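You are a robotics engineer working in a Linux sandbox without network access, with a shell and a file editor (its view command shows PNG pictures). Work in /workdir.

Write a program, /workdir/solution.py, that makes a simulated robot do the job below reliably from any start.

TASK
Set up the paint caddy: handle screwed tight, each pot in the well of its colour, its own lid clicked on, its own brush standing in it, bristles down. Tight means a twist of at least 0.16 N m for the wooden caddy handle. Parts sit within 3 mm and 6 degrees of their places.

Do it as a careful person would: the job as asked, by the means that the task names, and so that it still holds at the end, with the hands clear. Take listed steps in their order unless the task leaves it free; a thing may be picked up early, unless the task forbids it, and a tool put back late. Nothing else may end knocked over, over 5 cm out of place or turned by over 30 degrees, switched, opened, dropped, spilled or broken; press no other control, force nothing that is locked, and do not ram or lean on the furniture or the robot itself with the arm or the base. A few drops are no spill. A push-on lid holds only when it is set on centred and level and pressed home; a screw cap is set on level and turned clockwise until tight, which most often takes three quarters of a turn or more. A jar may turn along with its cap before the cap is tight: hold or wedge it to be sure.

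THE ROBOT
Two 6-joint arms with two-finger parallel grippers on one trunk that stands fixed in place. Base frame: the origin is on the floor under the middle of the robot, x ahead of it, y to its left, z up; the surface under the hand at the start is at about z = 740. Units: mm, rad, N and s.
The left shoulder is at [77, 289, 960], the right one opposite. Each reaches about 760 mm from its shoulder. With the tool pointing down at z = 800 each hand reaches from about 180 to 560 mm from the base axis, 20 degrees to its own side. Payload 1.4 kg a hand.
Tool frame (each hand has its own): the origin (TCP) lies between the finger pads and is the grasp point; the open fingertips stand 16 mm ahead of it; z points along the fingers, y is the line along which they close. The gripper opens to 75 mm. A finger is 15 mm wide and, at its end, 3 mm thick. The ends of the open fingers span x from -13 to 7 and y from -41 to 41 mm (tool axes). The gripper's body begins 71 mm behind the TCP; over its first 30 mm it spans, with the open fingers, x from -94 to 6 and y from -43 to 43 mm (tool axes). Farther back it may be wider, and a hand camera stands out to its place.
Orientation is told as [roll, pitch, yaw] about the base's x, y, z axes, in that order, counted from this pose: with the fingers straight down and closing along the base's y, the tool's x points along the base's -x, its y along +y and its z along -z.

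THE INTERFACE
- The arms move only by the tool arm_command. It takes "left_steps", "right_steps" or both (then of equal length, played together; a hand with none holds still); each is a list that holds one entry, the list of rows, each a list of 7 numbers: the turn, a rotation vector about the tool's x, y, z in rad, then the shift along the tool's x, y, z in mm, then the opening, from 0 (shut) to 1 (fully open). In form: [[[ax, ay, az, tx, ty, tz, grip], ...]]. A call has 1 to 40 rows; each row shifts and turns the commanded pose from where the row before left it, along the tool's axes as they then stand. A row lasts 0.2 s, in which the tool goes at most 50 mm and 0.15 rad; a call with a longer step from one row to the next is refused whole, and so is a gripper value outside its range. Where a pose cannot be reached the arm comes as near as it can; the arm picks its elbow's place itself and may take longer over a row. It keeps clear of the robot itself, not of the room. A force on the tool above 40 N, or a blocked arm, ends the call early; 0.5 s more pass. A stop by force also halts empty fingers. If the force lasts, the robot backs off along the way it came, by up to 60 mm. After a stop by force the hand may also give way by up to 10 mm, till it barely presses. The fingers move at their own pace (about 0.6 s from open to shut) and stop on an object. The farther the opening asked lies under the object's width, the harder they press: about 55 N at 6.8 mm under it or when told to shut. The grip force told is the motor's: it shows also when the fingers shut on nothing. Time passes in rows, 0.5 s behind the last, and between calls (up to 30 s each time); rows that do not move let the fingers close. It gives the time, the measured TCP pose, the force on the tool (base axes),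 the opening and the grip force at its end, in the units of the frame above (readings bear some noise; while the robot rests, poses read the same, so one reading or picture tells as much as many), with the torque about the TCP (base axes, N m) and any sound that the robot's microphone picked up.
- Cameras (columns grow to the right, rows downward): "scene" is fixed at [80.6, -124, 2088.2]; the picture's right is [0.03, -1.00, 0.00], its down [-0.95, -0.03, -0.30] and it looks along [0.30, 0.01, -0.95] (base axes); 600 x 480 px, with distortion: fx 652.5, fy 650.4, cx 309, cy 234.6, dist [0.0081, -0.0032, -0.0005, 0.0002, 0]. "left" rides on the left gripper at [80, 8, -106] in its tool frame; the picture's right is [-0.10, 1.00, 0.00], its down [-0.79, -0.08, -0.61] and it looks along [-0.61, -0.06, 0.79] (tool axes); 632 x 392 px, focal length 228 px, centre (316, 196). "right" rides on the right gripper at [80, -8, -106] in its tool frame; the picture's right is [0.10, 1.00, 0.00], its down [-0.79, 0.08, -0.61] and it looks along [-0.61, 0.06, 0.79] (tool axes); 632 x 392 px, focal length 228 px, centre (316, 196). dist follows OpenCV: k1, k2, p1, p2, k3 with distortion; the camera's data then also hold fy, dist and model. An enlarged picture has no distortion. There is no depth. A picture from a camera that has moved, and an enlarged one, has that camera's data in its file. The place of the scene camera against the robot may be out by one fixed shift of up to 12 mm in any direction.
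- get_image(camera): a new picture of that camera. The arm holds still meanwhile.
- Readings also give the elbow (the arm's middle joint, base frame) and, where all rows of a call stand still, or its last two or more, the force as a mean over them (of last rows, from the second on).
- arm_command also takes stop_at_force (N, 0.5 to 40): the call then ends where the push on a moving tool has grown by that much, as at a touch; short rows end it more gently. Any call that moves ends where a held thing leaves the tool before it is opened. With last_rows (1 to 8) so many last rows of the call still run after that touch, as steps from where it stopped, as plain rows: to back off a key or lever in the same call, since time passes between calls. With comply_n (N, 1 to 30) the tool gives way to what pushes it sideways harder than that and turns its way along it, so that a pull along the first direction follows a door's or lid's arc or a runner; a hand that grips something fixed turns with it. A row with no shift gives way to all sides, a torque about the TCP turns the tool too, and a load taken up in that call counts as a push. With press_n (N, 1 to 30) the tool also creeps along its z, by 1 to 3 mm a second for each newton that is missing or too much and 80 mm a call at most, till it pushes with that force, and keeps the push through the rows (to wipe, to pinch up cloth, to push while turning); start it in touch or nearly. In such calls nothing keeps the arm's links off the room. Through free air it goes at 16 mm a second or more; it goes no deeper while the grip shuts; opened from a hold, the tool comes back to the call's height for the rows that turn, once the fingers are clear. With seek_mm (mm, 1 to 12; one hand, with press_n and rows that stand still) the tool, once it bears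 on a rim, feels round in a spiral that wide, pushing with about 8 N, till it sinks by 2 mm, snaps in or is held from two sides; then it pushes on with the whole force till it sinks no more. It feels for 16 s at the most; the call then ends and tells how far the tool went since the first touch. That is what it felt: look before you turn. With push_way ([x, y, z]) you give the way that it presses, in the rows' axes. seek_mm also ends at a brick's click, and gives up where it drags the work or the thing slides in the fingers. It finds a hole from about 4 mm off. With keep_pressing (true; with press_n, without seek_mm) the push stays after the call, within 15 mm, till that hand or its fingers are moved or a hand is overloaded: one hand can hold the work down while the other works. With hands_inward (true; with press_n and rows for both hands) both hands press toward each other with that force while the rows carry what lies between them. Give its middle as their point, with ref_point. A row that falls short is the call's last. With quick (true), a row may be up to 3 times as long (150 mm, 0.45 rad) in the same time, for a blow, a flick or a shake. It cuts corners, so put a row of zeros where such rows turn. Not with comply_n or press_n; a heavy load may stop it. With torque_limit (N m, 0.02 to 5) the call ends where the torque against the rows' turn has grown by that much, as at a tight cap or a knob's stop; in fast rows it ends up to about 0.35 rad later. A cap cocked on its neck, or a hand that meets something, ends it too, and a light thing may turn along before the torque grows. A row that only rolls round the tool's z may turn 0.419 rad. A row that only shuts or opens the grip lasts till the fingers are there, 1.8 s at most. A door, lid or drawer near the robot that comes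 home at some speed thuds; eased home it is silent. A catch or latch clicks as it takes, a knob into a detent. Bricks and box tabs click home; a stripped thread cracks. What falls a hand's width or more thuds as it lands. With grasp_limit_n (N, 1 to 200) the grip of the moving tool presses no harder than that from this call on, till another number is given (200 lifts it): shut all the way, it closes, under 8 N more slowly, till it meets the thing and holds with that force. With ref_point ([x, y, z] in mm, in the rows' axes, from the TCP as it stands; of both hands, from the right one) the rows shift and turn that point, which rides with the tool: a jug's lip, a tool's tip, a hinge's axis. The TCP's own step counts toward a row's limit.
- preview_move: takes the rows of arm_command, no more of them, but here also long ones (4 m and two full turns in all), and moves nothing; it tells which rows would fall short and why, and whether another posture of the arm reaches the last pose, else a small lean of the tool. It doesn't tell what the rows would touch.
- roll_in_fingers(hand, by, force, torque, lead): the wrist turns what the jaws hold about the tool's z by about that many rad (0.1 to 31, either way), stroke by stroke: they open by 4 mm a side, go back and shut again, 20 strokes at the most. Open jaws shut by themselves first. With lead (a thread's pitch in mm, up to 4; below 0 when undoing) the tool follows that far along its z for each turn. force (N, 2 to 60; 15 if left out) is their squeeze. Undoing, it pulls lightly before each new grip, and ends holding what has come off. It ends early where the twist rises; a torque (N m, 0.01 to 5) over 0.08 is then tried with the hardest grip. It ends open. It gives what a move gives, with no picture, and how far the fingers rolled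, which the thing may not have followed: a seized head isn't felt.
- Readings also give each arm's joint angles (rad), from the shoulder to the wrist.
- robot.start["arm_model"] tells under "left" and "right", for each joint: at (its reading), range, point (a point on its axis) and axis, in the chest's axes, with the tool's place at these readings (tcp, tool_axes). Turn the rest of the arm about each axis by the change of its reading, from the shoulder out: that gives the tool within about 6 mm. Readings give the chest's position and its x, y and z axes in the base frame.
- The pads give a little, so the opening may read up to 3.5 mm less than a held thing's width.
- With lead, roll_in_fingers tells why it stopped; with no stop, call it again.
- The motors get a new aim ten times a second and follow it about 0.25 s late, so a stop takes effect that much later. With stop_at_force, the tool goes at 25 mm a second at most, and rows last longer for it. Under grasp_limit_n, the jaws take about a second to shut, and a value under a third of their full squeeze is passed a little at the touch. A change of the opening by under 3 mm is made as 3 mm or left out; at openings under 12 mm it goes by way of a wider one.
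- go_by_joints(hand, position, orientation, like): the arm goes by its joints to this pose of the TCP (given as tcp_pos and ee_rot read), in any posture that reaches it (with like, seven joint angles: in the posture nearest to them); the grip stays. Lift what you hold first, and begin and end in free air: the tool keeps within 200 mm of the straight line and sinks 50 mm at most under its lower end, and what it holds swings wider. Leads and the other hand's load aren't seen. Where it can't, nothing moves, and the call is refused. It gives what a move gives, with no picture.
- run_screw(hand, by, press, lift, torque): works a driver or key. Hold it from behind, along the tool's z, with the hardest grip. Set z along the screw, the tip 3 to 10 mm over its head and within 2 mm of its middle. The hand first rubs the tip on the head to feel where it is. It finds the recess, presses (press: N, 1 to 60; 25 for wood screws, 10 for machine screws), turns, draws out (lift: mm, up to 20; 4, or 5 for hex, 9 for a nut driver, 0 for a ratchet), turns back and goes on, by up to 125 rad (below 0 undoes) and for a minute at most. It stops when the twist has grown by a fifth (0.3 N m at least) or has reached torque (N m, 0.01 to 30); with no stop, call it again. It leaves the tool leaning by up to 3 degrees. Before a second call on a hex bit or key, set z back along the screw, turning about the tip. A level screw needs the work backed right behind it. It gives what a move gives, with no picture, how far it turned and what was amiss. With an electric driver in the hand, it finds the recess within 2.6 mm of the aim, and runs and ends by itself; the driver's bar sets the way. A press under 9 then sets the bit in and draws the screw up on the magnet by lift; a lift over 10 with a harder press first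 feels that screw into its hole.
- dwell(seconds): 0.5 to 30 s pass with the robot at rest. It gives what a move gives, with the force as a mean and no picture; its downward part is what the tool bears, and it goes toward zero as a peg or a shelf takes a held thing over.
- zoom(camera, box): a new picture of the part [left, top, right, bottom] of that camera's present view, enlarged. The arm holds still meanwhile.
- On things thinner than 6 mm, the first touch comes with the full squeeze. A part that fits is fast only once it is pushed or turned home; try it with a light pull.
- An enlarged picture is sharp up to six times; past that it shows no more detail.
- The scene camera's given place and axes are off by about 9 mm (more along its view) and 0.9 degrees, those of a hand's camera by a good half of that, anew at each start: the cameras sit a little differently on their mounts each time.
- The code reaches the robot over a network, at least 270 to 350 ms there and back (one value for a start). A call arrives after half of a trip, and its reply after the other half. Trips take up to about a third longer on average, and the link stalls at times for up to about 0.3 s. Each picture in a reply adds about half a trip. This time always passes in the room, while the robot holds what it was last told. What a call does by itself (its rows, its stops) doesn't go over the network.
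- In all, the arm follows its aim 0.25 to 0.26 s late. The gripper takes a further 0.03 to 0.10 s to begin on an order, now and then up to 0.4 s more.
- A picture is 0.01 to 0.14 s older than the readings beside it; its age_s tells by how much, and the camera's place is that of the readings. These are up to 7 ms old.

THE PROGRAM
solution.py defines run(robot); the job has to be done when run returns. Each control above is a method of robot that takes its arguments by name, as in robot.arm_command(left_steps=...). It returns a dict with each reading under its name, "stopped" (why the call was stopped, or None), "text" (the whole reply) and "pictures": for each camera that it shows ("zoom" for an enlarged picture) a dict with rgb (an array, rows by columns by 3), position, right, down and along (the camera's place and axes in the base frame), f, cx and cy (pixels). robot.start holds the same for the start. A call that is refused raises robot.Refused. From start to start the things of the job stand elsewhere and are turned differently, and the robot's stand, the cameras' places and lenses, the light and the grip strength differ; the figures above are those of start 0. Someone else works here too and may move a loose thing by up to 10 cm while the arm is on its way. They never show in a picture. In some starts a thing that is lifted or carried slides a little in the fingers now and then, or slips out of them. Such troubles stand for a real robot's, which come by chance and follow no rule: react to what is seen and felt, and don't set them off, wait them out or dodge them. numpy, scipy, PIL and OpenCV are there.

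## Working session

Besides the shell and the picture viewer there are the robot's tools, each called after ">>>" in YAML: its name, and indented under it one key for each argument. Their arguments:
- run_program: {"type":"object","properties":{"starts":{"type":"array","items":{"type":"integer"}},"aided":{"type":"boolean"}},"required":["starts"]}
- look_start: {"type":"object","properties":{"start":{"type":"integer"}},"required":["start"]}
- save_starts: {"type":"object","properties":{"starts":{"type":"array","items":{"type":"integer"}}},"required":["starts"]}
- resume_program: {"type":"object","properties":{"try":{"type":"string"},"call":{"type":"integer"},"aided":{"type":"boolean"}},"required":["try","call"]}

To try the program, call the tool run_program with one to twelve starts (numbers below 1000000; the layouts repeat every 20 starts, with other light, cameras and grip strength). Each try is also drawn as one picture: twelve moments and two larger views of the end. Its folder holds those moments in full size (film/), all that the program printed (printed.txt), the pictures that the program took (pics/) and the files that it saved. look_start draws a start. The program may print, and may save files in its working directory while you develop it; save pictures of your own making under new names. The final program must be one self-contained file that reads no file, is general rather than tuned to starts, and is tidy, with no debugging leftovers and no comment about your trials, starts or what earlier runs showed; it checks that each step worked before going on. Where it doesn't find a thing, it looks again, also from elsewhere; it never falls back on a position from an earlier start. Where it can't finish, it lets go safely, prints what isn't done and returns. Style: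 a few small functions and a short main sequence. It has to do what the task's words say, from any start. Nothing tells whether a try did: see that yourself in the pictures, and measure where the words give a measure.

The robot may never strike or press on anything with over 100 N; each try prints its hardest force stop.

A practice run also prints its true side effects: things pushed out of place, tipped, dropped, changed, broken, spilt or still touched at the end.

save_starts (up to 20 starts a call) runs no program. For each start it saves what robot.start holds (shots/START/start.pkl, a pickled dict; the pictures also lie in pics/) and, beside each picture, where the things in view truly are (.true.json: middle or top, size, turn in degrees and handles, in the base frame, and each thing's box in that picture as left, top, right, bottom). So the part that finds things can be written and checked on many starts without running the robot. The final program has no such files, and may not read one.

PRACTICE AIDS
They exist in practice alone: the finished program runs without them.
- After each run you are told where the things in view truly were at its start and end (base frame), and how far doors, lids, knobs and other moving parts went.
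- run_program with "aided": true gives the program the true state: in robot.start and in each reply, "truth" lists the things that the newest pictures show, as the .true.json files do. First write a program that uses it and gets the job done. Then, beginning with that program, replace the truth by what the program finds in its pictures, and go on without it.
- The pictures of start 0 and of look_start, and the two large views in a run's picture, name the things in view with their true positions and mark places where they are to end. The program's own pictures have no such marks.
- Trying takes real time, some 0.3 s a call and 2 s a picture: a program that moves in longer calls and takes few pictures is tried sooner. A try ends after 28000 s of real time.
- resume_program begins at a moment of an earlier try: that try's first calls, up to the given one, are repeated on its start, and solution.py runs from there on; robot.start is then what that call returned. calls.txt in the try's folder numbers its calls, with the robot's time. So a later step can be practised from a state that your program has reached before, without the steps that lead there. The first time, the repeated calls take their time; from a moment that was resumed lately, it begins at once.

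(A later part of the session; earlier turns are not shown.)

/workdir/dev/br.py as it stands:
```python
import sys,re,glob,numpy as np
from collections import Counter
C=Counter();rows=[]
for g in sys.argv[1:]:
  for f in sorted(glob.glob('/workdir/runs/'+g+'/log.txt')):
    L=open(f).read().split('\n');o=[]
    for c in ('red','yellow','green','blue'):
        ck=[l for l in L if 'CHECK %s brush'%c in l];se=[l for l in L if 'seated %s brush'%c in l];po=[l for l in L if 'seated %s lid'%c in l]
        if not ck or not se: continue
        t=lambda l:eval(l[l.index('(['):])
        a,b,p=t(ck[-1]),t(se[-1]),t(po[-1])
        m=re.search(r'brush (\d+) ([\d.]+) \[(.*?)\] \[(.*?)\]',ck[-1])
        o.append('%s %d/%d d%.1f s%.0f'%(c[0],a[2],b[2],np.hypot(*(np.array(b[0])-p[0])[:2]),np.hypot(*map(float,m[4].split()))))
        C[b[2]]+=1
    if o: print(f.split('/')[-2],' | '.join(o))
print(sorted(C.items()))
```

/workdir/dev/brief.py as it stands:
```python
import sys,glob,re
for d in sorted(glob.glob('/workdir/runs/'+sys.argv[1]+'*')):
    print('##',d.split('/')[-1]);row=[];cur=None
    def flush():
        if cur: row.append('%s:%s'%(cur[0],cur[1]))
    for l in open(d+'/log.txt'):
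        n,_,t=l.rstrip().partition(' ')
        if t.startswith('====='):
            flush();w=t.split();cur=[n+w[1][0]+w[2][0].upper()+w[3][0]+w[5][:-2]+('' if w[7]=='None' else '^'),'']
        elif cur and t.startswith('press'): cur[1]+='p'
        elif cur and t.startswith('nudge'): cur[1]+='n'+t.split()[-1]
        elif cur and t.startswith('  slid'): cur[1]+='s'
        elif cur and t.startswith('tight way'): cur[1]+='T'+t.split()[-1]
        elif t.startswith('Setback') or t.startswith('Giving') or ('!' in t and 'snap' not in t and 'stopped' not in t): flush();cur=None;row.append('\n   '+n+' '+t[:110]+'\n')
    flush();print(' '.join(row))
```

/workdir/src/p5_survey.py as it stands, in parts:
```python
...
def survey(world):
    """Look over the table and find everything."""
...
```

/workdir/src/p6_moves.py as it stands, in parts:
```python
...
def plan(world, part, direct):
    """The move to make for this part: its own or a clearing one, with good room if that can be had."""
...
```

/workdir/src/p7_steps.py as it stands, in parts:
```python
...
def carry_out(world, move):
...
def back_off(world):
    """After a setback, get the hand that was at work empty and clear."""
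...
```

>>> run_program:
  starts: [130,136,129,123,135,133]
  aided: true

```text
start 130: the program ran to its end; ended at 1555 s after 730 calls; force stops 0; side effects: none; picture: runs/044_start130/film.png
truly, at the start (base frame, mm): paint caddy middle [463.0, 111.0, 764.0], turned -85.0 degrees; red paint pot middle [494.0, 467.0, 771.0], turned -97.0 degrees; red chubby brush middle [498.0, -217.0, 822.0], turned -98.0 degrees; yellow paint pot middle [681.0, 420.0, 771.0], turned 130.0 degrees; yellow chubby brush middle [491.0, -263.0, 822.0], turned -98.0 degrees; green paint pot middle [349.0, 215.0, 771.0], turned -180.0 degrees; green chubby brush middle [485.0, -308.0, 822.0], turned -98.0 degrees; blue paint pot middle [587.0, 85.0, 771.0], turned -84.0 degrees; blue chubby brush middle [504.0, -172.0, 822.0], turned -98.0 degrees; wooden caddy handle middle [609.0, -238.0, 757.0], turned -35.0 degrees; red funnel lid middle [596.0, -32.0, 751.0], turned 135.0 degrees; yellow funnel lid middle [330.0, 329.0, 751.0], turned 63.0 degrees; green funnel lid middle [331.0, 107.0, 751.0], turned -112.0 degrees; blue funnel lid middle [597.0, 297.0, 751.0], turned -67.0 degrees; brush block middle [495.0, -240.0, 764.0], turned -98.0 degrees
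truly, at the end (base frame, mm): paint caddy middle [463.0, 109.0, 764.0], turned -84.0 degrees; red paint pot middle [456.0, 246.0, 779.0], turned -126.0 degrees; red chubby brush middle [456.0, 247.0, 827.0], turned -38.0 degrees; yellow paint pot middle [463.0, 170.0, 779.0], turned 64.0 degrees; yellow chubby brush middle [463.0, 171.0, 826.0], turned -38.0 degrees; green paint pot middle [474.0, 48.0, 779.0], turned 138.0 degrees; green chubby brush middle [473.0, 48.0, 827.0], turned -56.0 degrees; blue paint pot middle [482.0, -28.0, 779.0], turned -102.0 degrees; blue chubby brush middle [482.0, -28.0, 826.0], turned -86.0 degrees; wooden caddy handle middle [469.0, 109.0, 827.0], turned -153.0 degrees; red funnel lid middle [456.0, 246.0, 811.0], turned -164.0 degrees; yellow funnel lid middle [463.0, 170.0, 811.0], turned -22.0 degrees; green funnel lid middle [474.0, 48.0, 811.0], turned -178.0 degrees; blue funnel lid middle [482.0, -28.0, 811.0], turned -79.0 degrees
Not done: []

start 136: the program ran to its end; ended at 1519 s after 721 calls; force stops 0; side effects: none; picture: runs/044_start136/film.png
truly, at the start (base frame, mm): paint caddy middle [495.0, 94.0, 764.0], turned -94.0 degrees; red paint pot middle [296.0, 167.0, 771.0], turned 150.0 degrees; red chubby brush middle [494.0, -200.0, 822.0], turned -83.0 degrees; yellow paint pot middle [449.0, 339.0, 771.0], turned -69.0 degrees; yellow chubby brush middle [500.0, -245.0, 822.0], turned -83.0 degrees; green paint pot middle [571.0, 333.0, 771.0], turned -52.0 degrees; green chubby brush middle [506.0, -291.0, 822.0], turned -83.0 degrees; blue paint pot middle [434.0, 498.0, 771.0], turned -175.0 degrees; blue chubby brush middle [489.0, -154.0, 822.0], turned -83.0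 degrees; wooden caddy handle middle [643.0, -219.0, 757.0], turned -54.0 degrees; red funnel lid middle [611.0, 239.0, 751.0], turned -98.0 degrees; yellow funnel lid middle [385.0, 73.0, 751.0], turned -30.0 degrees; green funnel lid middle [318.0, -214.0, 751.0], turned 162.0 degrees; blue funnel lid middle [619.0, 31.0, 751.0], turned 55.0 degrees; brush block middle [497.0, -222.0, 764.0], turned -83.0 degrees
truly, at the end (base frame, mm): paint caddy middle [496.0, 93.0, 764.0], turned -94.0 degrees; red paint pot middle [511.0, 229.0, 779.0], turned 171.0 degrees; red chubby brush middle [510.0, 228.0, 827.0], turned -45.0 degrees; yellow paint pot middle [507.0, 155.0, 779.0], turned -18.0 degrees; yellow chubby brush middle [508.0, 155.0, 827.0], turned -57.0 degrees; green paint pot middle [498.0, 31.0, 779.0], turned -89.0 degrees; green chubby brush middle [499.0, 30.0, 826.0], turned -44.0 degrees; blue paint pot middle [494.0, -43.0, 779.0], turned 108.0 degrees; blue chubby brush middle [494.0, -44.0, 826.0], turned -69.0 degrees; wooden caddy handle middle [502.0, 93.0, 827.0], turned -37.0 degrees; red funnel lid middle [511.0, 229.0, 811.0], turned -96.0 degrees; yellow funnel lid middle [507.0, 155.0, 811.0], turned -69.0 degrees; green funnel lid middle [498.0, 31.0, 811.0], turned -177.0 degrees; blue funnel lid middle [494.0, -43.0, 811.0], turned 2.0 degrees
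Not done: []

start 129: the program ran to its end; ended at 1478 s after 712 calls; force stops 0; side effects: none; picture: runs/044_start129/film.png
truly, at the start (base frame, mm): paint caddy middle [485.0, 33.0, 764.0], turned -77.0 degrees; red paint pot middle [418.0, 415.0, 771.0], turned -170.0 degrees; red chubby brush middle [663.0, -209.0, 822.0], turned -83.0 degrees; yellow paint pot middle [420.0, 270.0, 771.0], turned -57.0 degrees; yellow chubby brush middle [669.0, -255.0, 822.0], turned -83.0 degrees; green paint pot middle [659.0, 25.0, 771.0], turned 113.0 degrees; green chubby brush middle [674.0, -301.0, 822.0], turned -83.0 degrees; blue paint pot middle [598.0, 411.0, 771.0], turned -49.0 degrees; blue chubby brush middle [658.0, -164.0, 822.0], turned -83.0 degrees; wooden caddy handle middle [488.0, -211.0, 757.0], turned -165.0 degrees; red funnel lid middle [328.0, -190.0, 751.0], turned 65.0 degrees; yellow funnel lid middle [572.0, 270.0, 751.0], turned -67.0 degrees; green funnel lid middle [378.0, -303.0, 751.0], turned -86.0 degrees; blue funnel lid middle [323.0, 288.0, 751.0], turned 41.0 degrees; brush block middle [666.0, -232.0, 764.0], turned -83.0 degrees
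truly, at the end (base frame, mm): paint caddy middle [487.0, 30.0, 764.0], turned -78.0 degrees; red paint pot middle [463.0, 164.0, 779.0], turned 177.0 degrees; red chubby brush middle [464.0, 165.0, 826.0], turned -23.0 degrees; yellow paint pot middle [479.0, 91.0, 779.0], turned -107.0 degrees; yellow chubby brush middle [478.0, 91.0, 826.0], turned -21.0 degrees; green paint pot middle [506.0, -30.0, 779.0], turned -176.0 degrees; green chubby brush middle [506.0, -31.0, 826.0], turned -51.0 degrees; blue paint pot middle [522.0, -103.0, 779.0], turned -110.0 degrees; blue chubby brush middle [521.0, -104.0, 826.0], turned -70.0 degrees; wooden caddy handle middle [493.0, 31.0, 827.0], turned -20.0 degrees; red funnel lid middle [463.0, 164.0, 811.0], turned 108.0 degrees; yellow funnel lid middle [479.0, 91.0, 811.0], turned -101.0 degrees; green funnel lid middle [506.0, -30.0, 811.0], turned -20.0 degrees; blue funnel lid middle [522.0, -103.0, 811.0], turned -48.0 degrees
Not done: []

start 123: the program ran to its end; ended at 1462 s after 698 calls; force stops 0; side effects: none; picture: runs/044_start123/film.png
truly, at the start (base frame, mm): paint caddy middle [493.0, 29.0, 764.0], turned -87.0 degrees; red paint pot middle [330.0, 402.0, 771.0], turned 50.0 degrees; red chubby brush middle [532.0, -258.0, 822.0], turned -69.0 degrees; yellow paint pot middle [579.0, 453.0, 771.0], turned -60.0 degrees; yellow chubby brush middle [549.0, -301.0, 822.0], turned -69.0 degrees; green paint pot middle [277.0, 184.0, 771.0], turned 11.0 degrees; green chubby brush middle [565.0, -344.0, 822.0], turned -69.0 degrees; blue paint pot middle [586.0, 273.0, 771.0], turned 176.0 degrees; blue chubby brush middle [516.0, -215.0, 822.0], turned -69.0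 degrees; wooden caddy handle middle [638.0, -109.0, 757.0], turned -54.0 degrees; red funnel lid middle [309.0, -100.0, 751.0], turned 134.0 degrees; yellow funnel lid middle [473.0, 262.0, 751.0], turned 53.0 degrees; green funnel lid middle [425.0, -205.0, 751.0], turned 43.0 degrees; blue funnel lid middle [371.0, 135.0, 751.0], turned -137.0 degrees; brush block middle [541.0, -280.0, 764.0], turned -69.0 degrees
truly, at the end (base frame, mm): paint caddy middle [494.0, 27.0, 764.0], turned -87.0 degrees; red paint pot middle [493.0, 164.0, 779.0], turned 11.0 degrees; red chubby brush middle [493.0, 164.0, 826.0], turned -36.0 degrees; yellow paint pot middle [496.0, 89.0, 779.0], turned -141.0 degrees; yellow chubby brush middle [495.0, 90.0, 826.0], turned -36.0 degrees; green paint pot middle [502.0, -35.0, 779.0], turned 22.0 degrees; green chubby brush middle [501.0, -35.0, 826.0], turned -30.0 degrees; blue paint pot middle [506.0, -110.0, 779.0], turned 124.0 degrees; blue chubby brush middle [505.0, -109.0, 827.0], turned -52.0 degrees; wooden caddy handle middle [500.0, 27.0, 827.0], turned 26.0 degrees; red funnel lid middle [493.0, 164.0, 811.0], turned 172.0 degrees; yellow funnel lid middle [496.0, 89.0, 811.0], turned 38.0 degrees; green funnel lid middle [502.0, -35.0, 811.0], turned 87.0 degrees; blue funnel lid middle [506.0, -110.0, 811.0], turned -153.0 degrees
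Not done: []

start 135: the program ran to its end; ended at 1472 s after 713 calls; force stops 0; side effects: none; picture: runs/044_start135/film.png
truly, at the start (base frame, mm): paint caddy middle [430.0, 150.0, 764.0], turned -90.0 degrees; red paint pot middle [357.0, 497.0, 771.0], turned 9.0 degrees; red chubby brush middle [531.0, -158.0, 822.0], turned -128.0 degrees; yellow paint pot middle [321.0, 203.0, 771.0], turned 174.0 degrees; yellow chubby brush middle [503.0, -195.0, 822.0], turned -128.0 degrees; green paint pot middle [440.0, 408.0, 771.0], turned -53.0 degrees; green chubby brush middle [475.0, -231.0, 822.0], turned -128.0 degrees; blue paint pot middle [528.0, 169.0, 771.0], turned -39.0 degrees; blue chubby brush middle [559.0, -122.0, 822.0], turned -128.0 degrees; wooden caddy handle middle [316.0, 93.0, 757.0], turned -129.0 degrees; red funnel lid middle [364.0, -127.0, 751.0], turned -102.0 degrees; yellow funnel lid middle [332.0, 391.0, 751.0], turned 18.0 degrees; green funnel lid middle [532.0, 34.0, 751.0], turned -23.0 degrees; blue funnel lid middle [230.0, 252.0, 751.0], turned -58.0 degrees; brush block middle [517.0, -176.0, 764.0], turned -128.0 degrees; leaflet middle [694.0, 172.0, 873.0], turned -93.0 degrees
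truly, at the end (base frame, mm): paint caddy middle [430.0, 149.0, 764.0], turned -90.0 degrees; red paint pot middle [436.0, 286.0, 779.0], turned -27.0 degrees; red chubby brush middle [435.0, 286.0, 826.0], turned -86.0 degrees; yellow paint pot middle [436.0, 212.0, 779.0], turned -108.0 degrees; yellow chubby brush middle [437.0, 212.0, 827.0], turned -67.0 degrees; green paint pot middle [436.0, 86.0, 779.0], turned -110.0 degrees; green chubby brush middle [436.0, 86.0, 826.0], turned -91.0 degrees; blue paint pot middle [435.0, 12.0, 779.0], turned -70.0 degrees; blue chubby brush middle [435.0, 11.0, 827.0], turned -103.0 degrees; wooden caddy handle middle [436.0, 149.0, 827.0], turned 133.0 degrees; red funnel lid middle [436.0, 286.0, 811.0], turned -53.0 degrees; yellow funnel lid middle [436.0, 212.0, 811.0], turned -84.0 degrees; green funnel lid middle [436.0, 86.0, 811.0], turned -70.0 degrees; blue funnel lid middle [435.0, 12.0, 811.0], turned -147.0 degrees
Not done: []

start 133: the program ran to its end; ended at 1608 s after 763 calls; force stops 0; side effects: none; picture: runs/044_start133/film.png
truly, at the start (base frame, mm): paint caddy middle [527.0, 79.0, 764.0], turned 122.0 degrees; red paint pot middle [279.0, 277.0, 771.0], turned -134.0 degrees; red chubby brush middle [546.0, -226.0, 822.0], turned -69.0 degrees; yellow paint pot middle [531.0, 411.0, 771.0], turned -8.0 degrees; yellow chubby brush middle [563.0, -270.0, 822.0], turned -69.0 degrees; green paint pot middle [654.0, 371.0, 771.0], turned -8.0 degrees; green chubby brush middle [579.0, -313.0, 822.0], turned -69.0 degrees; blue paint pot middle [336.0, 157.0, 771.0], turned -32.0 degrees; blue chubby brush middle [530.0, -183.0, 822.0], turned -69.0 degrees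; wooden caddy handle middle [440.0, -153.0, 757.0], turned -111.0 degrees; red funnel lid middle [347.0, -237.0, 751.0], turned -159.0 degrees; yellow funnel lid middle [331.0, 397.0, 751.0], turned 131.0 degrees; green funnel lid middle [290.0, -112.0, 751.0], turned 116.0 degrees; blue funnel lid middle [313.0, 8.0, 751.0], turned -170.0 degrees; brush block middle [555.0, -248.0, 764.0], turned -69.0 degrees
truly, at the end (base frame, mm): paint caddy middle [528.0, 76.0, 764.0], turned 122.0 degrees; red paint pot middle [595.0, -43.0, 779.0], turned -175.0 degrees; red chubby brush middle [595.0, -44.0, 826.0], turned -55.0 degrees; yellow paint pot middle [556.0, 20.0, 779.0], turned 97.0 degrees; yellow chubby brush middle [556.0, 21.0, 826.0], turned -31.0 degrees; green paint pot middle [490.0, 126.0, 779.0], turned -49.0 degrees; green chubby brush middle [490.0, 125.0, 826.0], turned -18.0 degrees; blue paint pot middle [451.0, 190.0, 779.0], turned -44.0 degrees; blue chubby brush middle [451.0, 190.0, 826.0], turned -30.0 degrees; wooden caddy handle middle [523.0, 73.0, 827.0], turned -14.0 degrees; red funnel lid middle [595.0, -43.0, 811.0], turned -175.0 degrees; yellow funnel lid middle [556.0, 20.0, 811.0], turned 61.0 degrees; green funnel lid middle [490.0, 126.0, 811.0], turned 153.0 degrees; blue funnel lid middle [451.0, 190.0, 811.0], turned -139.0 degrees
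Setback: a part slipped from the fingers
Not done: []
```

```bash
cd /workdir; python3 dev/brief.py 044; python3 dev/br.py '044*'; grep -h -E "handle" runs/044_start130/log.txt | head -8 | cut -c1-150;  grep -h -E "handle" runs/044_start136/log.txt | head -6 | cut -c1-150; python3 dev/hi.py handle '044*'|head -4; python3 dev/hi.py lid '044*' | head -4
```

```text
## 044_start123
#99bHr22^: #118bHl23:pn0.35 #336rPl15:p #360yPl30:p #384gPr30:T1.1p #408bPl38:p #434rLl15:p #460yLl15:pp #493gLr23:p #522bLr15:p #550rBr52:p #575yBr45:p #600gBr30:p #625bBr23:p
## 044_start129
#98bHr9^: #117bHr15^: #136bHl23:pn0.54 #353rPl0:p #377yPl30:p #401gPl60:p #424bPl38:p #448rLl23:p #474yLl30:p #501gLr23:pp #535bLl38:p #563rBr75:p #589yBr45:p #614gBr45:p #639bBr45:p
## 044_start130
#98bHr28^:ss #117bHl15:pn0.36 #353rPl15:p #377yPl45:p #403gPl8:p #426bPl30:sssp #450rLr38^: #469rLl15:p #498yLl15:T1.6p #526gLl15:p #554bLl23:p #581rBr75:p #607yBr52:p #632gBr38:p #657bBr30:p
## 044_start133
#98bHr15^: #117bHl23:pn0.47 #339rPr38:sp #366yPl52:p #393gPl38:T2.0p #418bPl0:p #442rLr30:p #471yLl23:T8.2p #502gLl15:T1.0 
   #513 Setback: a part slipped from the fingers
 #561gLl15:p #587bLl15:p #614rBr45:p #639yBr45:p #664gBr45:p #689bBr52:p
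## 044_start135
#97bHl29^:s #117bHl15:pn0.48 #346rPl0:p #370yPl8:p #394gPl0:p #417bPl15:p #441rLl15:pspsp #481yLl15:T1.7p #509gLl15:p #536bLl22:T2.5T1.4p #563rBl52:p #588yBl60:p #613gBr38:p #640bBr23:p
## 044_start136
#97bLl38^: #117bHr15^: #138bHl15:pn0.37 #365rPl8:p #389yPl8:p #413gPl7:sssp #437bPl23:p #462rLl23:p #490yLl15:T0.4p #516gLr23:p #545bLr15:p #573rBr75:p #598yBr60:p #623gBr38:p #648bBr23:p
044_start123 r 0/0 d0.0 s1 | y 0/0 d1.4 s1 | g 0/0 d1.0 s1 | b 3/3 d1.4 s2
044_start129 r 0/0 d1.4 s0 | y 0/0 d1.0 s1 | g 0/0 d1.0 s1 | b 0/0 d1.4 s1
044_start130 r 1/1 d1.0 s0 | y 0/0 d1.0 s1 | g 1/1 d1.0 s1 | b 0/0 d0.0 s1
044_start133 r 0/0 d1.0 s1 | y 0/0 d1.0 s1 | g 0/0 d1.0 s1 | b 0/0 d0.0 s1
044_start135 r 0/0 d1.0 s2 | y 1/1 d1.0 s2 | g 0/0 d0.0 s1 | b 1/1 d1.0 s0
044_start136 r 4/4 d1.4 s3 | y 1/1 d1.0 s1 | g 0/0 d1.4 s0 | b 0/0 d1.0 s0
[(0, 17), (1, 5), (3, 1), (4, 1)]
#98   found brown handle [ 616.5 -238.4  758. ] 0.04 ([609.0, -238.0, 757.0], -35.0, 88) 514 0.91 
#98 ===== brown handle right tilt 28.0 stop [370.  20. 740.] BOLD
#100 see brown handle 74 0.88 [-1.4  1.  -1. ] [ 617.7 -238.4  756.4] ([609.0, -238.0, 757.0], -35.0, 88)
#102 see brown handle 74 0.9 [-0.6 -0.  -0.3] [ 617.9 -238.5  755.8] ([609.0, -238.0, 757.0], -35.0, 88)
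#107 held brown handle 10 0.71 [-0.3  0.3 -0.4] [-0.9  0.2] [ 617.  -236.5  800.4] 87.6 ([607.0, -236.0, 802.0], -93.0, 87)
#110 held brown handle 72 0.77 [-0.   0.6  0.2] [-0.1 -0.1] [369.4  21.1 840. ] 0.2 ([362.0, 21.0, 839.0], 140.0, 0)
#117 see brown handle 110 0.96 [1.  2.  1.9] [371.3  22.4 796.4] ([365.0, 22.0, 795.0], 140.0, 0)
#117 ===== brown handle left tilt 15.0 stop None 
#97   found brown handle [ 642.5 -218.3  758. ] 0.03 ([643.0, -219.0, 757.0], -54.0, 88) 576 0.88 
#117 ===== brown handle right tilt 15.0 stop [330. 280. 740.] 
#122 see brown handle 152 0.96 [-2.7 -0.9 -0.5] [ 641.4 -219.6  755.2] ([643.0, -219.0, 757.0], -54.0, 88)
#124 see brown handle 157 0.98 [-0.3  0.3 -0.3] [ 641.8 -219.7  755.6] ([643.0, -219.0, 757.0], -54.0, 88)
#129 held brown handle 104 1.0 [2.5 1.3 0.8] [ 0.9 -0. ] [ 639.5 -223.3  798.5] 87.2 ([640.0, -222.0, 798.0], 0.0, 87)
#131 held brown handle 98 0.95 [2.6 1.2 0.8] [ 0.8 -0. ] [329.1 274.  833.8] 1.0 ([332.0, 272.0, 835.0], -76.0, 1)
6 in 1.0 first 1.0
all bias [-0.78 -0.27] [ 0.47  0.36] err tool [ 0.03  0.26] [ 0.4   0.17] err arm [-0.2   0.18] down arm [-0.49  0.34] [ 0.33  0.37] stray arm [-0.58  0.32] [ 0.61  0.33]
in bias [-0.78 -0.27] [ 0.47  0.36] err tool [ 0.03  0.26] [ 0.4   0.17] err arm [-0.2   0.18] down arm [-0.49  0.34] [ 0.33  0.37] stray arm [-0.58  0.32] [ 0.61  0.33]
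out bias [ nan  nan] [ nan  nan] err tool [ nan  nan] [ nan  nan] err arm [ nan  nan] down arm [ nan  nan] [ nan  nan] stray arm [ nan  nan] [ nan  nan]
28 in 0.7857142857142857 first 0.7916666666666666
all bias [ 0.07 -0.03] [ 0.47  0.46] err tool [ 0.31  0.03] [ 0.54  0.59] err arm [ 0.31  0.03] down arm [ 0.18  0.04] [ 0.58  0.5 ] stray arm [-0.21 -0.01] [ 0.86  0.61]
in bias [ 0.06 -0.12] [ 0.49  0.44] err tool [ 0.13  0.07] [ 0.43  0.63] err arm [ 0.14  0.09] down arm [ 0.06  0.07] [ 0.51  0.55] stray arm [-0.09 -0.07] [ 0.71  0.47]
out bias [ 0.09  0.3 ] [ 0.4  0.4] err tool [ 0.96 -0.13] [ 0.38  0.36] err arm [ 0.9  -0.19] down arm [ 0.61 -0.08] [ 0.65  0.27] stray arm [-0.67  0.21] [ 1.16  0.93]/workdir/dev/hi.py:31: RuntimeWarning: Mean of empty slice.
  for nm,s in (('all',ok|True),('in',ok),('out',~ok)): print(nm,'bias',r[s,1:3].mean(0),r[s,1:3].std(0),'err tool',r[s,3:5].mean(0),r[s,3:5].std(0),'err arm',r[s,5:7].mean(0),'down arm',r[s,7:9].mean(0),r[s,7:9].std(0),'stray arm',r[s,9:11].mean(0),r[s,9:11].std(0))
numpy/_core/_methods.py:136: RuntimeWarning: invalid value encountered in divide
  ret = um.true_divide(
numpy/_core/_methods.py:222: RuntimeWarning: Degrees of freedom <= 0 for slice
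  ret = _var(a, axis=axis, dtype=dtype, out=out, ddof=ddof,
numpy/_core/_methods.py:180: RuntimeWarning: invalid value encountered in divide
  arrmean = um.true_divide(arrmean, div, out=arrmean,
numpy/_core/_methods.py:211: RuntimeWarning: invalid value encountered in divide
  ret = um.true_divide(
```

```bash
cd /workdir; cat dev/res.py dev/build.sh; cat > /tmp/x.py <<'E'
STATE='/workdir/runs/043_start130/w147.pkl'
def experiment(world):
    world.sweeps=2
    survey(world)
    for _ in range(4):
        if world.handle in world.seated: break
        move=plan(world,world.handle,True)
        if move.stop is None: break
        carry_out(world,move)
E
dev/build.sh ../dev/aid.py ../dev/res.py /tmp/x.py
```

```text
def run(robot):
    robot = resumed(robot)
    world = World(make_arms(robot))
    restore(world, STATE)
    for arm in world.arms:
        arm.drift = 1000
    experiment(world)
#!/bin/bash
cd /workdir/src; cat p[0-9]_*.py "$@" > ../solution.py; python3 -m py_compile ../solution.py
```

>>> resume_program:
  try: "043_start130"
  call: 147
  aided: true

```text
start 130: the program ran to its end; ended at 569 s after 86 calls; force stops 0; side effects: none; picture: runs/045_start130/film.png
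truly, at the start (base frame, mm): paint caddy middle [463.0, 111.0, 764.0], turned -85.0 degrees; red paint pot middle [494.0, 467.0, 771.0], turned -97.0 degrees; red chubby brush middle [498.0, -217.0, 822.0], turned -98.0 degrees; yellow paint pot middle [681.0, 420.0, 771.0], turned 130.0 degrees; yellow chubby brush middle [491.0, -263.0, 822.0], turned -98.0 degrees; green paint pot middle [349.0, 215.0, 771.0], turned -180.0 degrees; green chubby brush middle [485.0, -308.0, 822.0], turned -98.0 degrees; blue paint pot middle [587.0, 85.0, 771.0], turned -84.0 degrees; blue chubby brush middle [504.0, -172.0, 822.0], turned -98.0 degrees; wooden caddy handle middle [609.0, -238.0, 757.0], turned -35.0 degrees; red funnel lid middle [596.0, -32.0, 751.0], turned 135.0 degrees; yellow funnel lid middle [330.0, 329.0, 751.0], turned 63.0 degrees; green funnel lid middle [331.0, 107.0, 751.0], turned -112.0 degrees; blue funnel lid middle [597.0, 297.0, 751.0], turned -67.0 degrees; brush block middle [495.0, -240.0, 764.0], turned -98.0 degrees
truly, at the end (base frame, mm): paint caddy middle [463.0, 111.0, 764.0], turned -85.0 degrees; red paint pot middle [494.0, 467.0, 771.0], turned -97.0 degrees; red chubby brush middle [498.0, -217.0, 822.0], turned -98.0 degrees; yellow paint pot middle [681.0, 420.0, 771.0], turned 130.0 degrees; yellow chubby brush middle [491.0, -263.0, 822.0], turned -98.0 degrees; green paint pot middle [349.0, 215.0, 771.0], turned -180.0 degrees; green chubby brush middle [485.0, -308.0, 822.0], turned -98.0 degrees; blue paint pot middle [587.0, 85.0, 771.0], turned -84.0 degrees; blue chubby brush middle [504.0, -172.0, 822.0], turned -98.0 degrees; wooden caddy handle middle [365.0, 19.0, 795.0], turned -27.0 degrees; red funnel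 lid middle [596.0, -32.0, 751.0], turned 135.0 degrees; yellow funnel lid middle [330.0, 329.0, 751.0], turned 63.0 degrees; green funnel lid middle [331.0, 107.0, 751.0], turned -112.0 degrees; blue funnel lid middle [597.0, 297.0, 751.0], turned -67.0 degrees; brush block middle [495.0, -240.0, 764.0], turned -98.0 degrees; leaflet middle [787.0, 27.0, 873.0], turned -91.0 degrees
```

```bash
cd /workdir; grep -A40 -m1 "=====" runs/045_start130/log.txt | cut -c1-170; cat > /tmp/x.py <<'E'
STATE='/workdir/runs/043_start130/w156.pkl'
def experiment(world):
    world.sweeps=2;world.active=world.arms[1]
    back_off(world)
    survey(world)
    for _ in range(4):
        if world.handle in world.seated: break
        move=plan(world,world.handle,True)
        if move.stop is None: break
        carry_out(world,move)
E
dev/build.sh ../dev/aid.py ../dev/res.py /tmp/x.py
```

```text
#47 ===== brown handle right tilt 42.0 stop [331.5  58.5 758. ] 
#50 see brown handle 143 0.87 [-1.8 -1.4  0.7] [ 749.5 -295.8  755.4] ([741.0, -295.0, 757.0], 10.0, 88)
#52 see brown handle 140 0.88 [-0.4  1.   0.2] [ 750.1 -295.5  755.3] ([741.0, -295.0, 757.0], 10.0, 88)
#54 at [0.  0.3 0.2] [-3.5  0.1  0.8]
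#55 width 18.6
#57 held brown handle 81 0.95 [-1.1 -0.8 -1.5] [0.3 0.5] [ 749.3 -298.3  801.1] 88.4 ([738.0, -299.0, 803.0], 10.0, 88)
#60 held brown handle 82 0.95 [-0.5 -1.  -1.4] [0.2 0.1] [368.7  23.6 801.1] 90.0 ([362.0, 23.0, 802.0], -135.0, 90)
#63 set [-0.4 -0.9 -2.2] [-2.5 -1.6  2.8]
#67 see brown handle 126 0.8 [-2.   1.8 -1.2] [368.   19.  756.2] ([362.0, 18.0, 757.0], -135.0, 88)
#67 ===== brown handle right tilt 23.0 stop [370.  20. 740.] 
#70 see brown handle 147 0.93 [-3.4 -1.   0.7] [369.3  19.4 755.3] ([362.0, 18.0, 757.0], -135.0, 88)
#72 see brown handle 156 0.99 [-1.5 -0.8 -1.4] [368.4  20.5 755.6] ([362.0, 18.0, 757.0], -135.0, 88)
#74 at [1.1 0.2 1.3] [-1.4 -0.8  0.5]
#75 width 34.4
#77 held brown handle 102 1.0 [ 1.1  1.1 -0.2] [ 1.3 -0.6] [366.5  21.1 798.5] 87.5 ([361.0, 19.0, 799.0], -133.0, 88)
#79 held brown handle 96 0.96 [ 0.5  0.7 -0.2] [ 1.1 -0.3] [366.5  18.5 833.1] 1.7 ([359.0, 17.0, 834.0], -27.0, 2)
#82 set [ 0.2  0.1 -2.2] [-2.2 -2.   4.7]
#86 see brown handle 84 1.0 [ 1.2 -0.8 -2.1] [372.   20.1 792.4] ([365.0, 19.0, 795.0], -27.0, 0)
```

>>> resume_program:
  try: "043_start130"
  call: 156
  aided: true

```text
start 130: the program crashed; ended at 512 s after 51 calls; force stops 0; side effects: none; picture: runs/046_start130/film.png
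truly, at the start (base frame, mm): paint caddy middle [463.0, 111.0, 764.0], turned -85.0 degrees; red paint pot middle [494.0, 467.0, 771.0], turned -97.0 degrees; red chubby brush middle [498.0, -217.0, 822.0], turned -98.0 degrees; yellow paint pot middle [681.0, 420.0, 771.0], turned 130.0 degrees; yellow chubby brush middle [491.0, -263.0, 822.0], turned -98.0 degrees; green paint pot middle [349.0, 215.0, 771.0], turned -180.0 degrees; green chubby brush middle [485.0, -308.0, 822.0], turned -98.0 degrees; blue paint pot middle [587.0, 85.0, 771.0], turned -84.0 degrees; blue chubby brush middle [504.0, -172.0, 822.0], turned -98.0 degrees; wooden caddy handle middle [609.0, -238.0, 757.0], turned -35.0 degrees; red funnel lid middle [596.0, -32.0, 751.0], turned 135.0 degrees; yellow funnel lid middle [330.0, 329.0, 751.0], turned 63.0 degrees; green funnel lid middle [331.0, 107.0, 751.0], turned -112.0 degrees; blue funnel lid middle [597.0, 297.0, 751.0], turned -67.0 degrees; brush block middle [495.0, -240.0, 764.0], turned -98.0 degrees
truly, at the end (base frame, mm): paint caddy middle [463.0, 111.0, 764.0], turned -85.0 degrees; red paint pot middle [494.0, 467.0, 771.0], turned -97.0 degrees; red chubby brush middle [498.0, -217.0, 822.0], turned -98.0 degrees; yellow paint pot middle [681.0, 420.0, 771.0], turned 130.0 degrees; yellow chubby brush middle [491.0, -263.0, 822.0], turned -98.0 degrees; green paint pot middle [349.0, 215.0, 771.0], turned -180.0 degrees; green chubby brush middle [485.0, -308.0, 822.0], turned -98.0 degrees; blue paint pot middle [587.0, 85.0, 771.0], turned -84.0 degrees; blue chubby brush middle [504.0, -172.0, 822.0], turned -98.0 degrees; wooden caddy handle middle [780.0, -290.0, 757.0], turned 180.0 degrees; red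 funnel lid middle [596.0, -32.0, 751.0], turned 135.0 degrees; yellow funnel lid middle [330.0, 329.0, 751.0], turned 63.0 degrees; green funnel lid middle [331.0, 107.0, 751.0], turned -112.0 degrees; blue funnel lid middle [597.0, 297.0, 751.0], turned -67.0 degrees
Traceback (most recent call last):
  File "solution.py", line 1858, in run
    experiment(world)
    ~~~~~~~~~~^^^^^^^
  File "solution.py", line 1866, in experiment
    move=plan(world,world.handle,True)
  File "solution.py", line 1266, in plan
    raise Trouble(f"there is no way to move the {part.name}")
<run_path>.Trouble: there is no way to move the brown handle
```

```bash
cd /workdir; dev/build.sh ../dev/aid.py; rm -rf runs/0[0-2]*/pics runs/03[0-5]*/pics; df -h /workdir | tail -1; free -g | head -2
```

```text
/dev/vda        252G   13G   69G  16% /
               total        used        free      shared  buff/cache   available
Mem:               3           0           3           0           0           3
```

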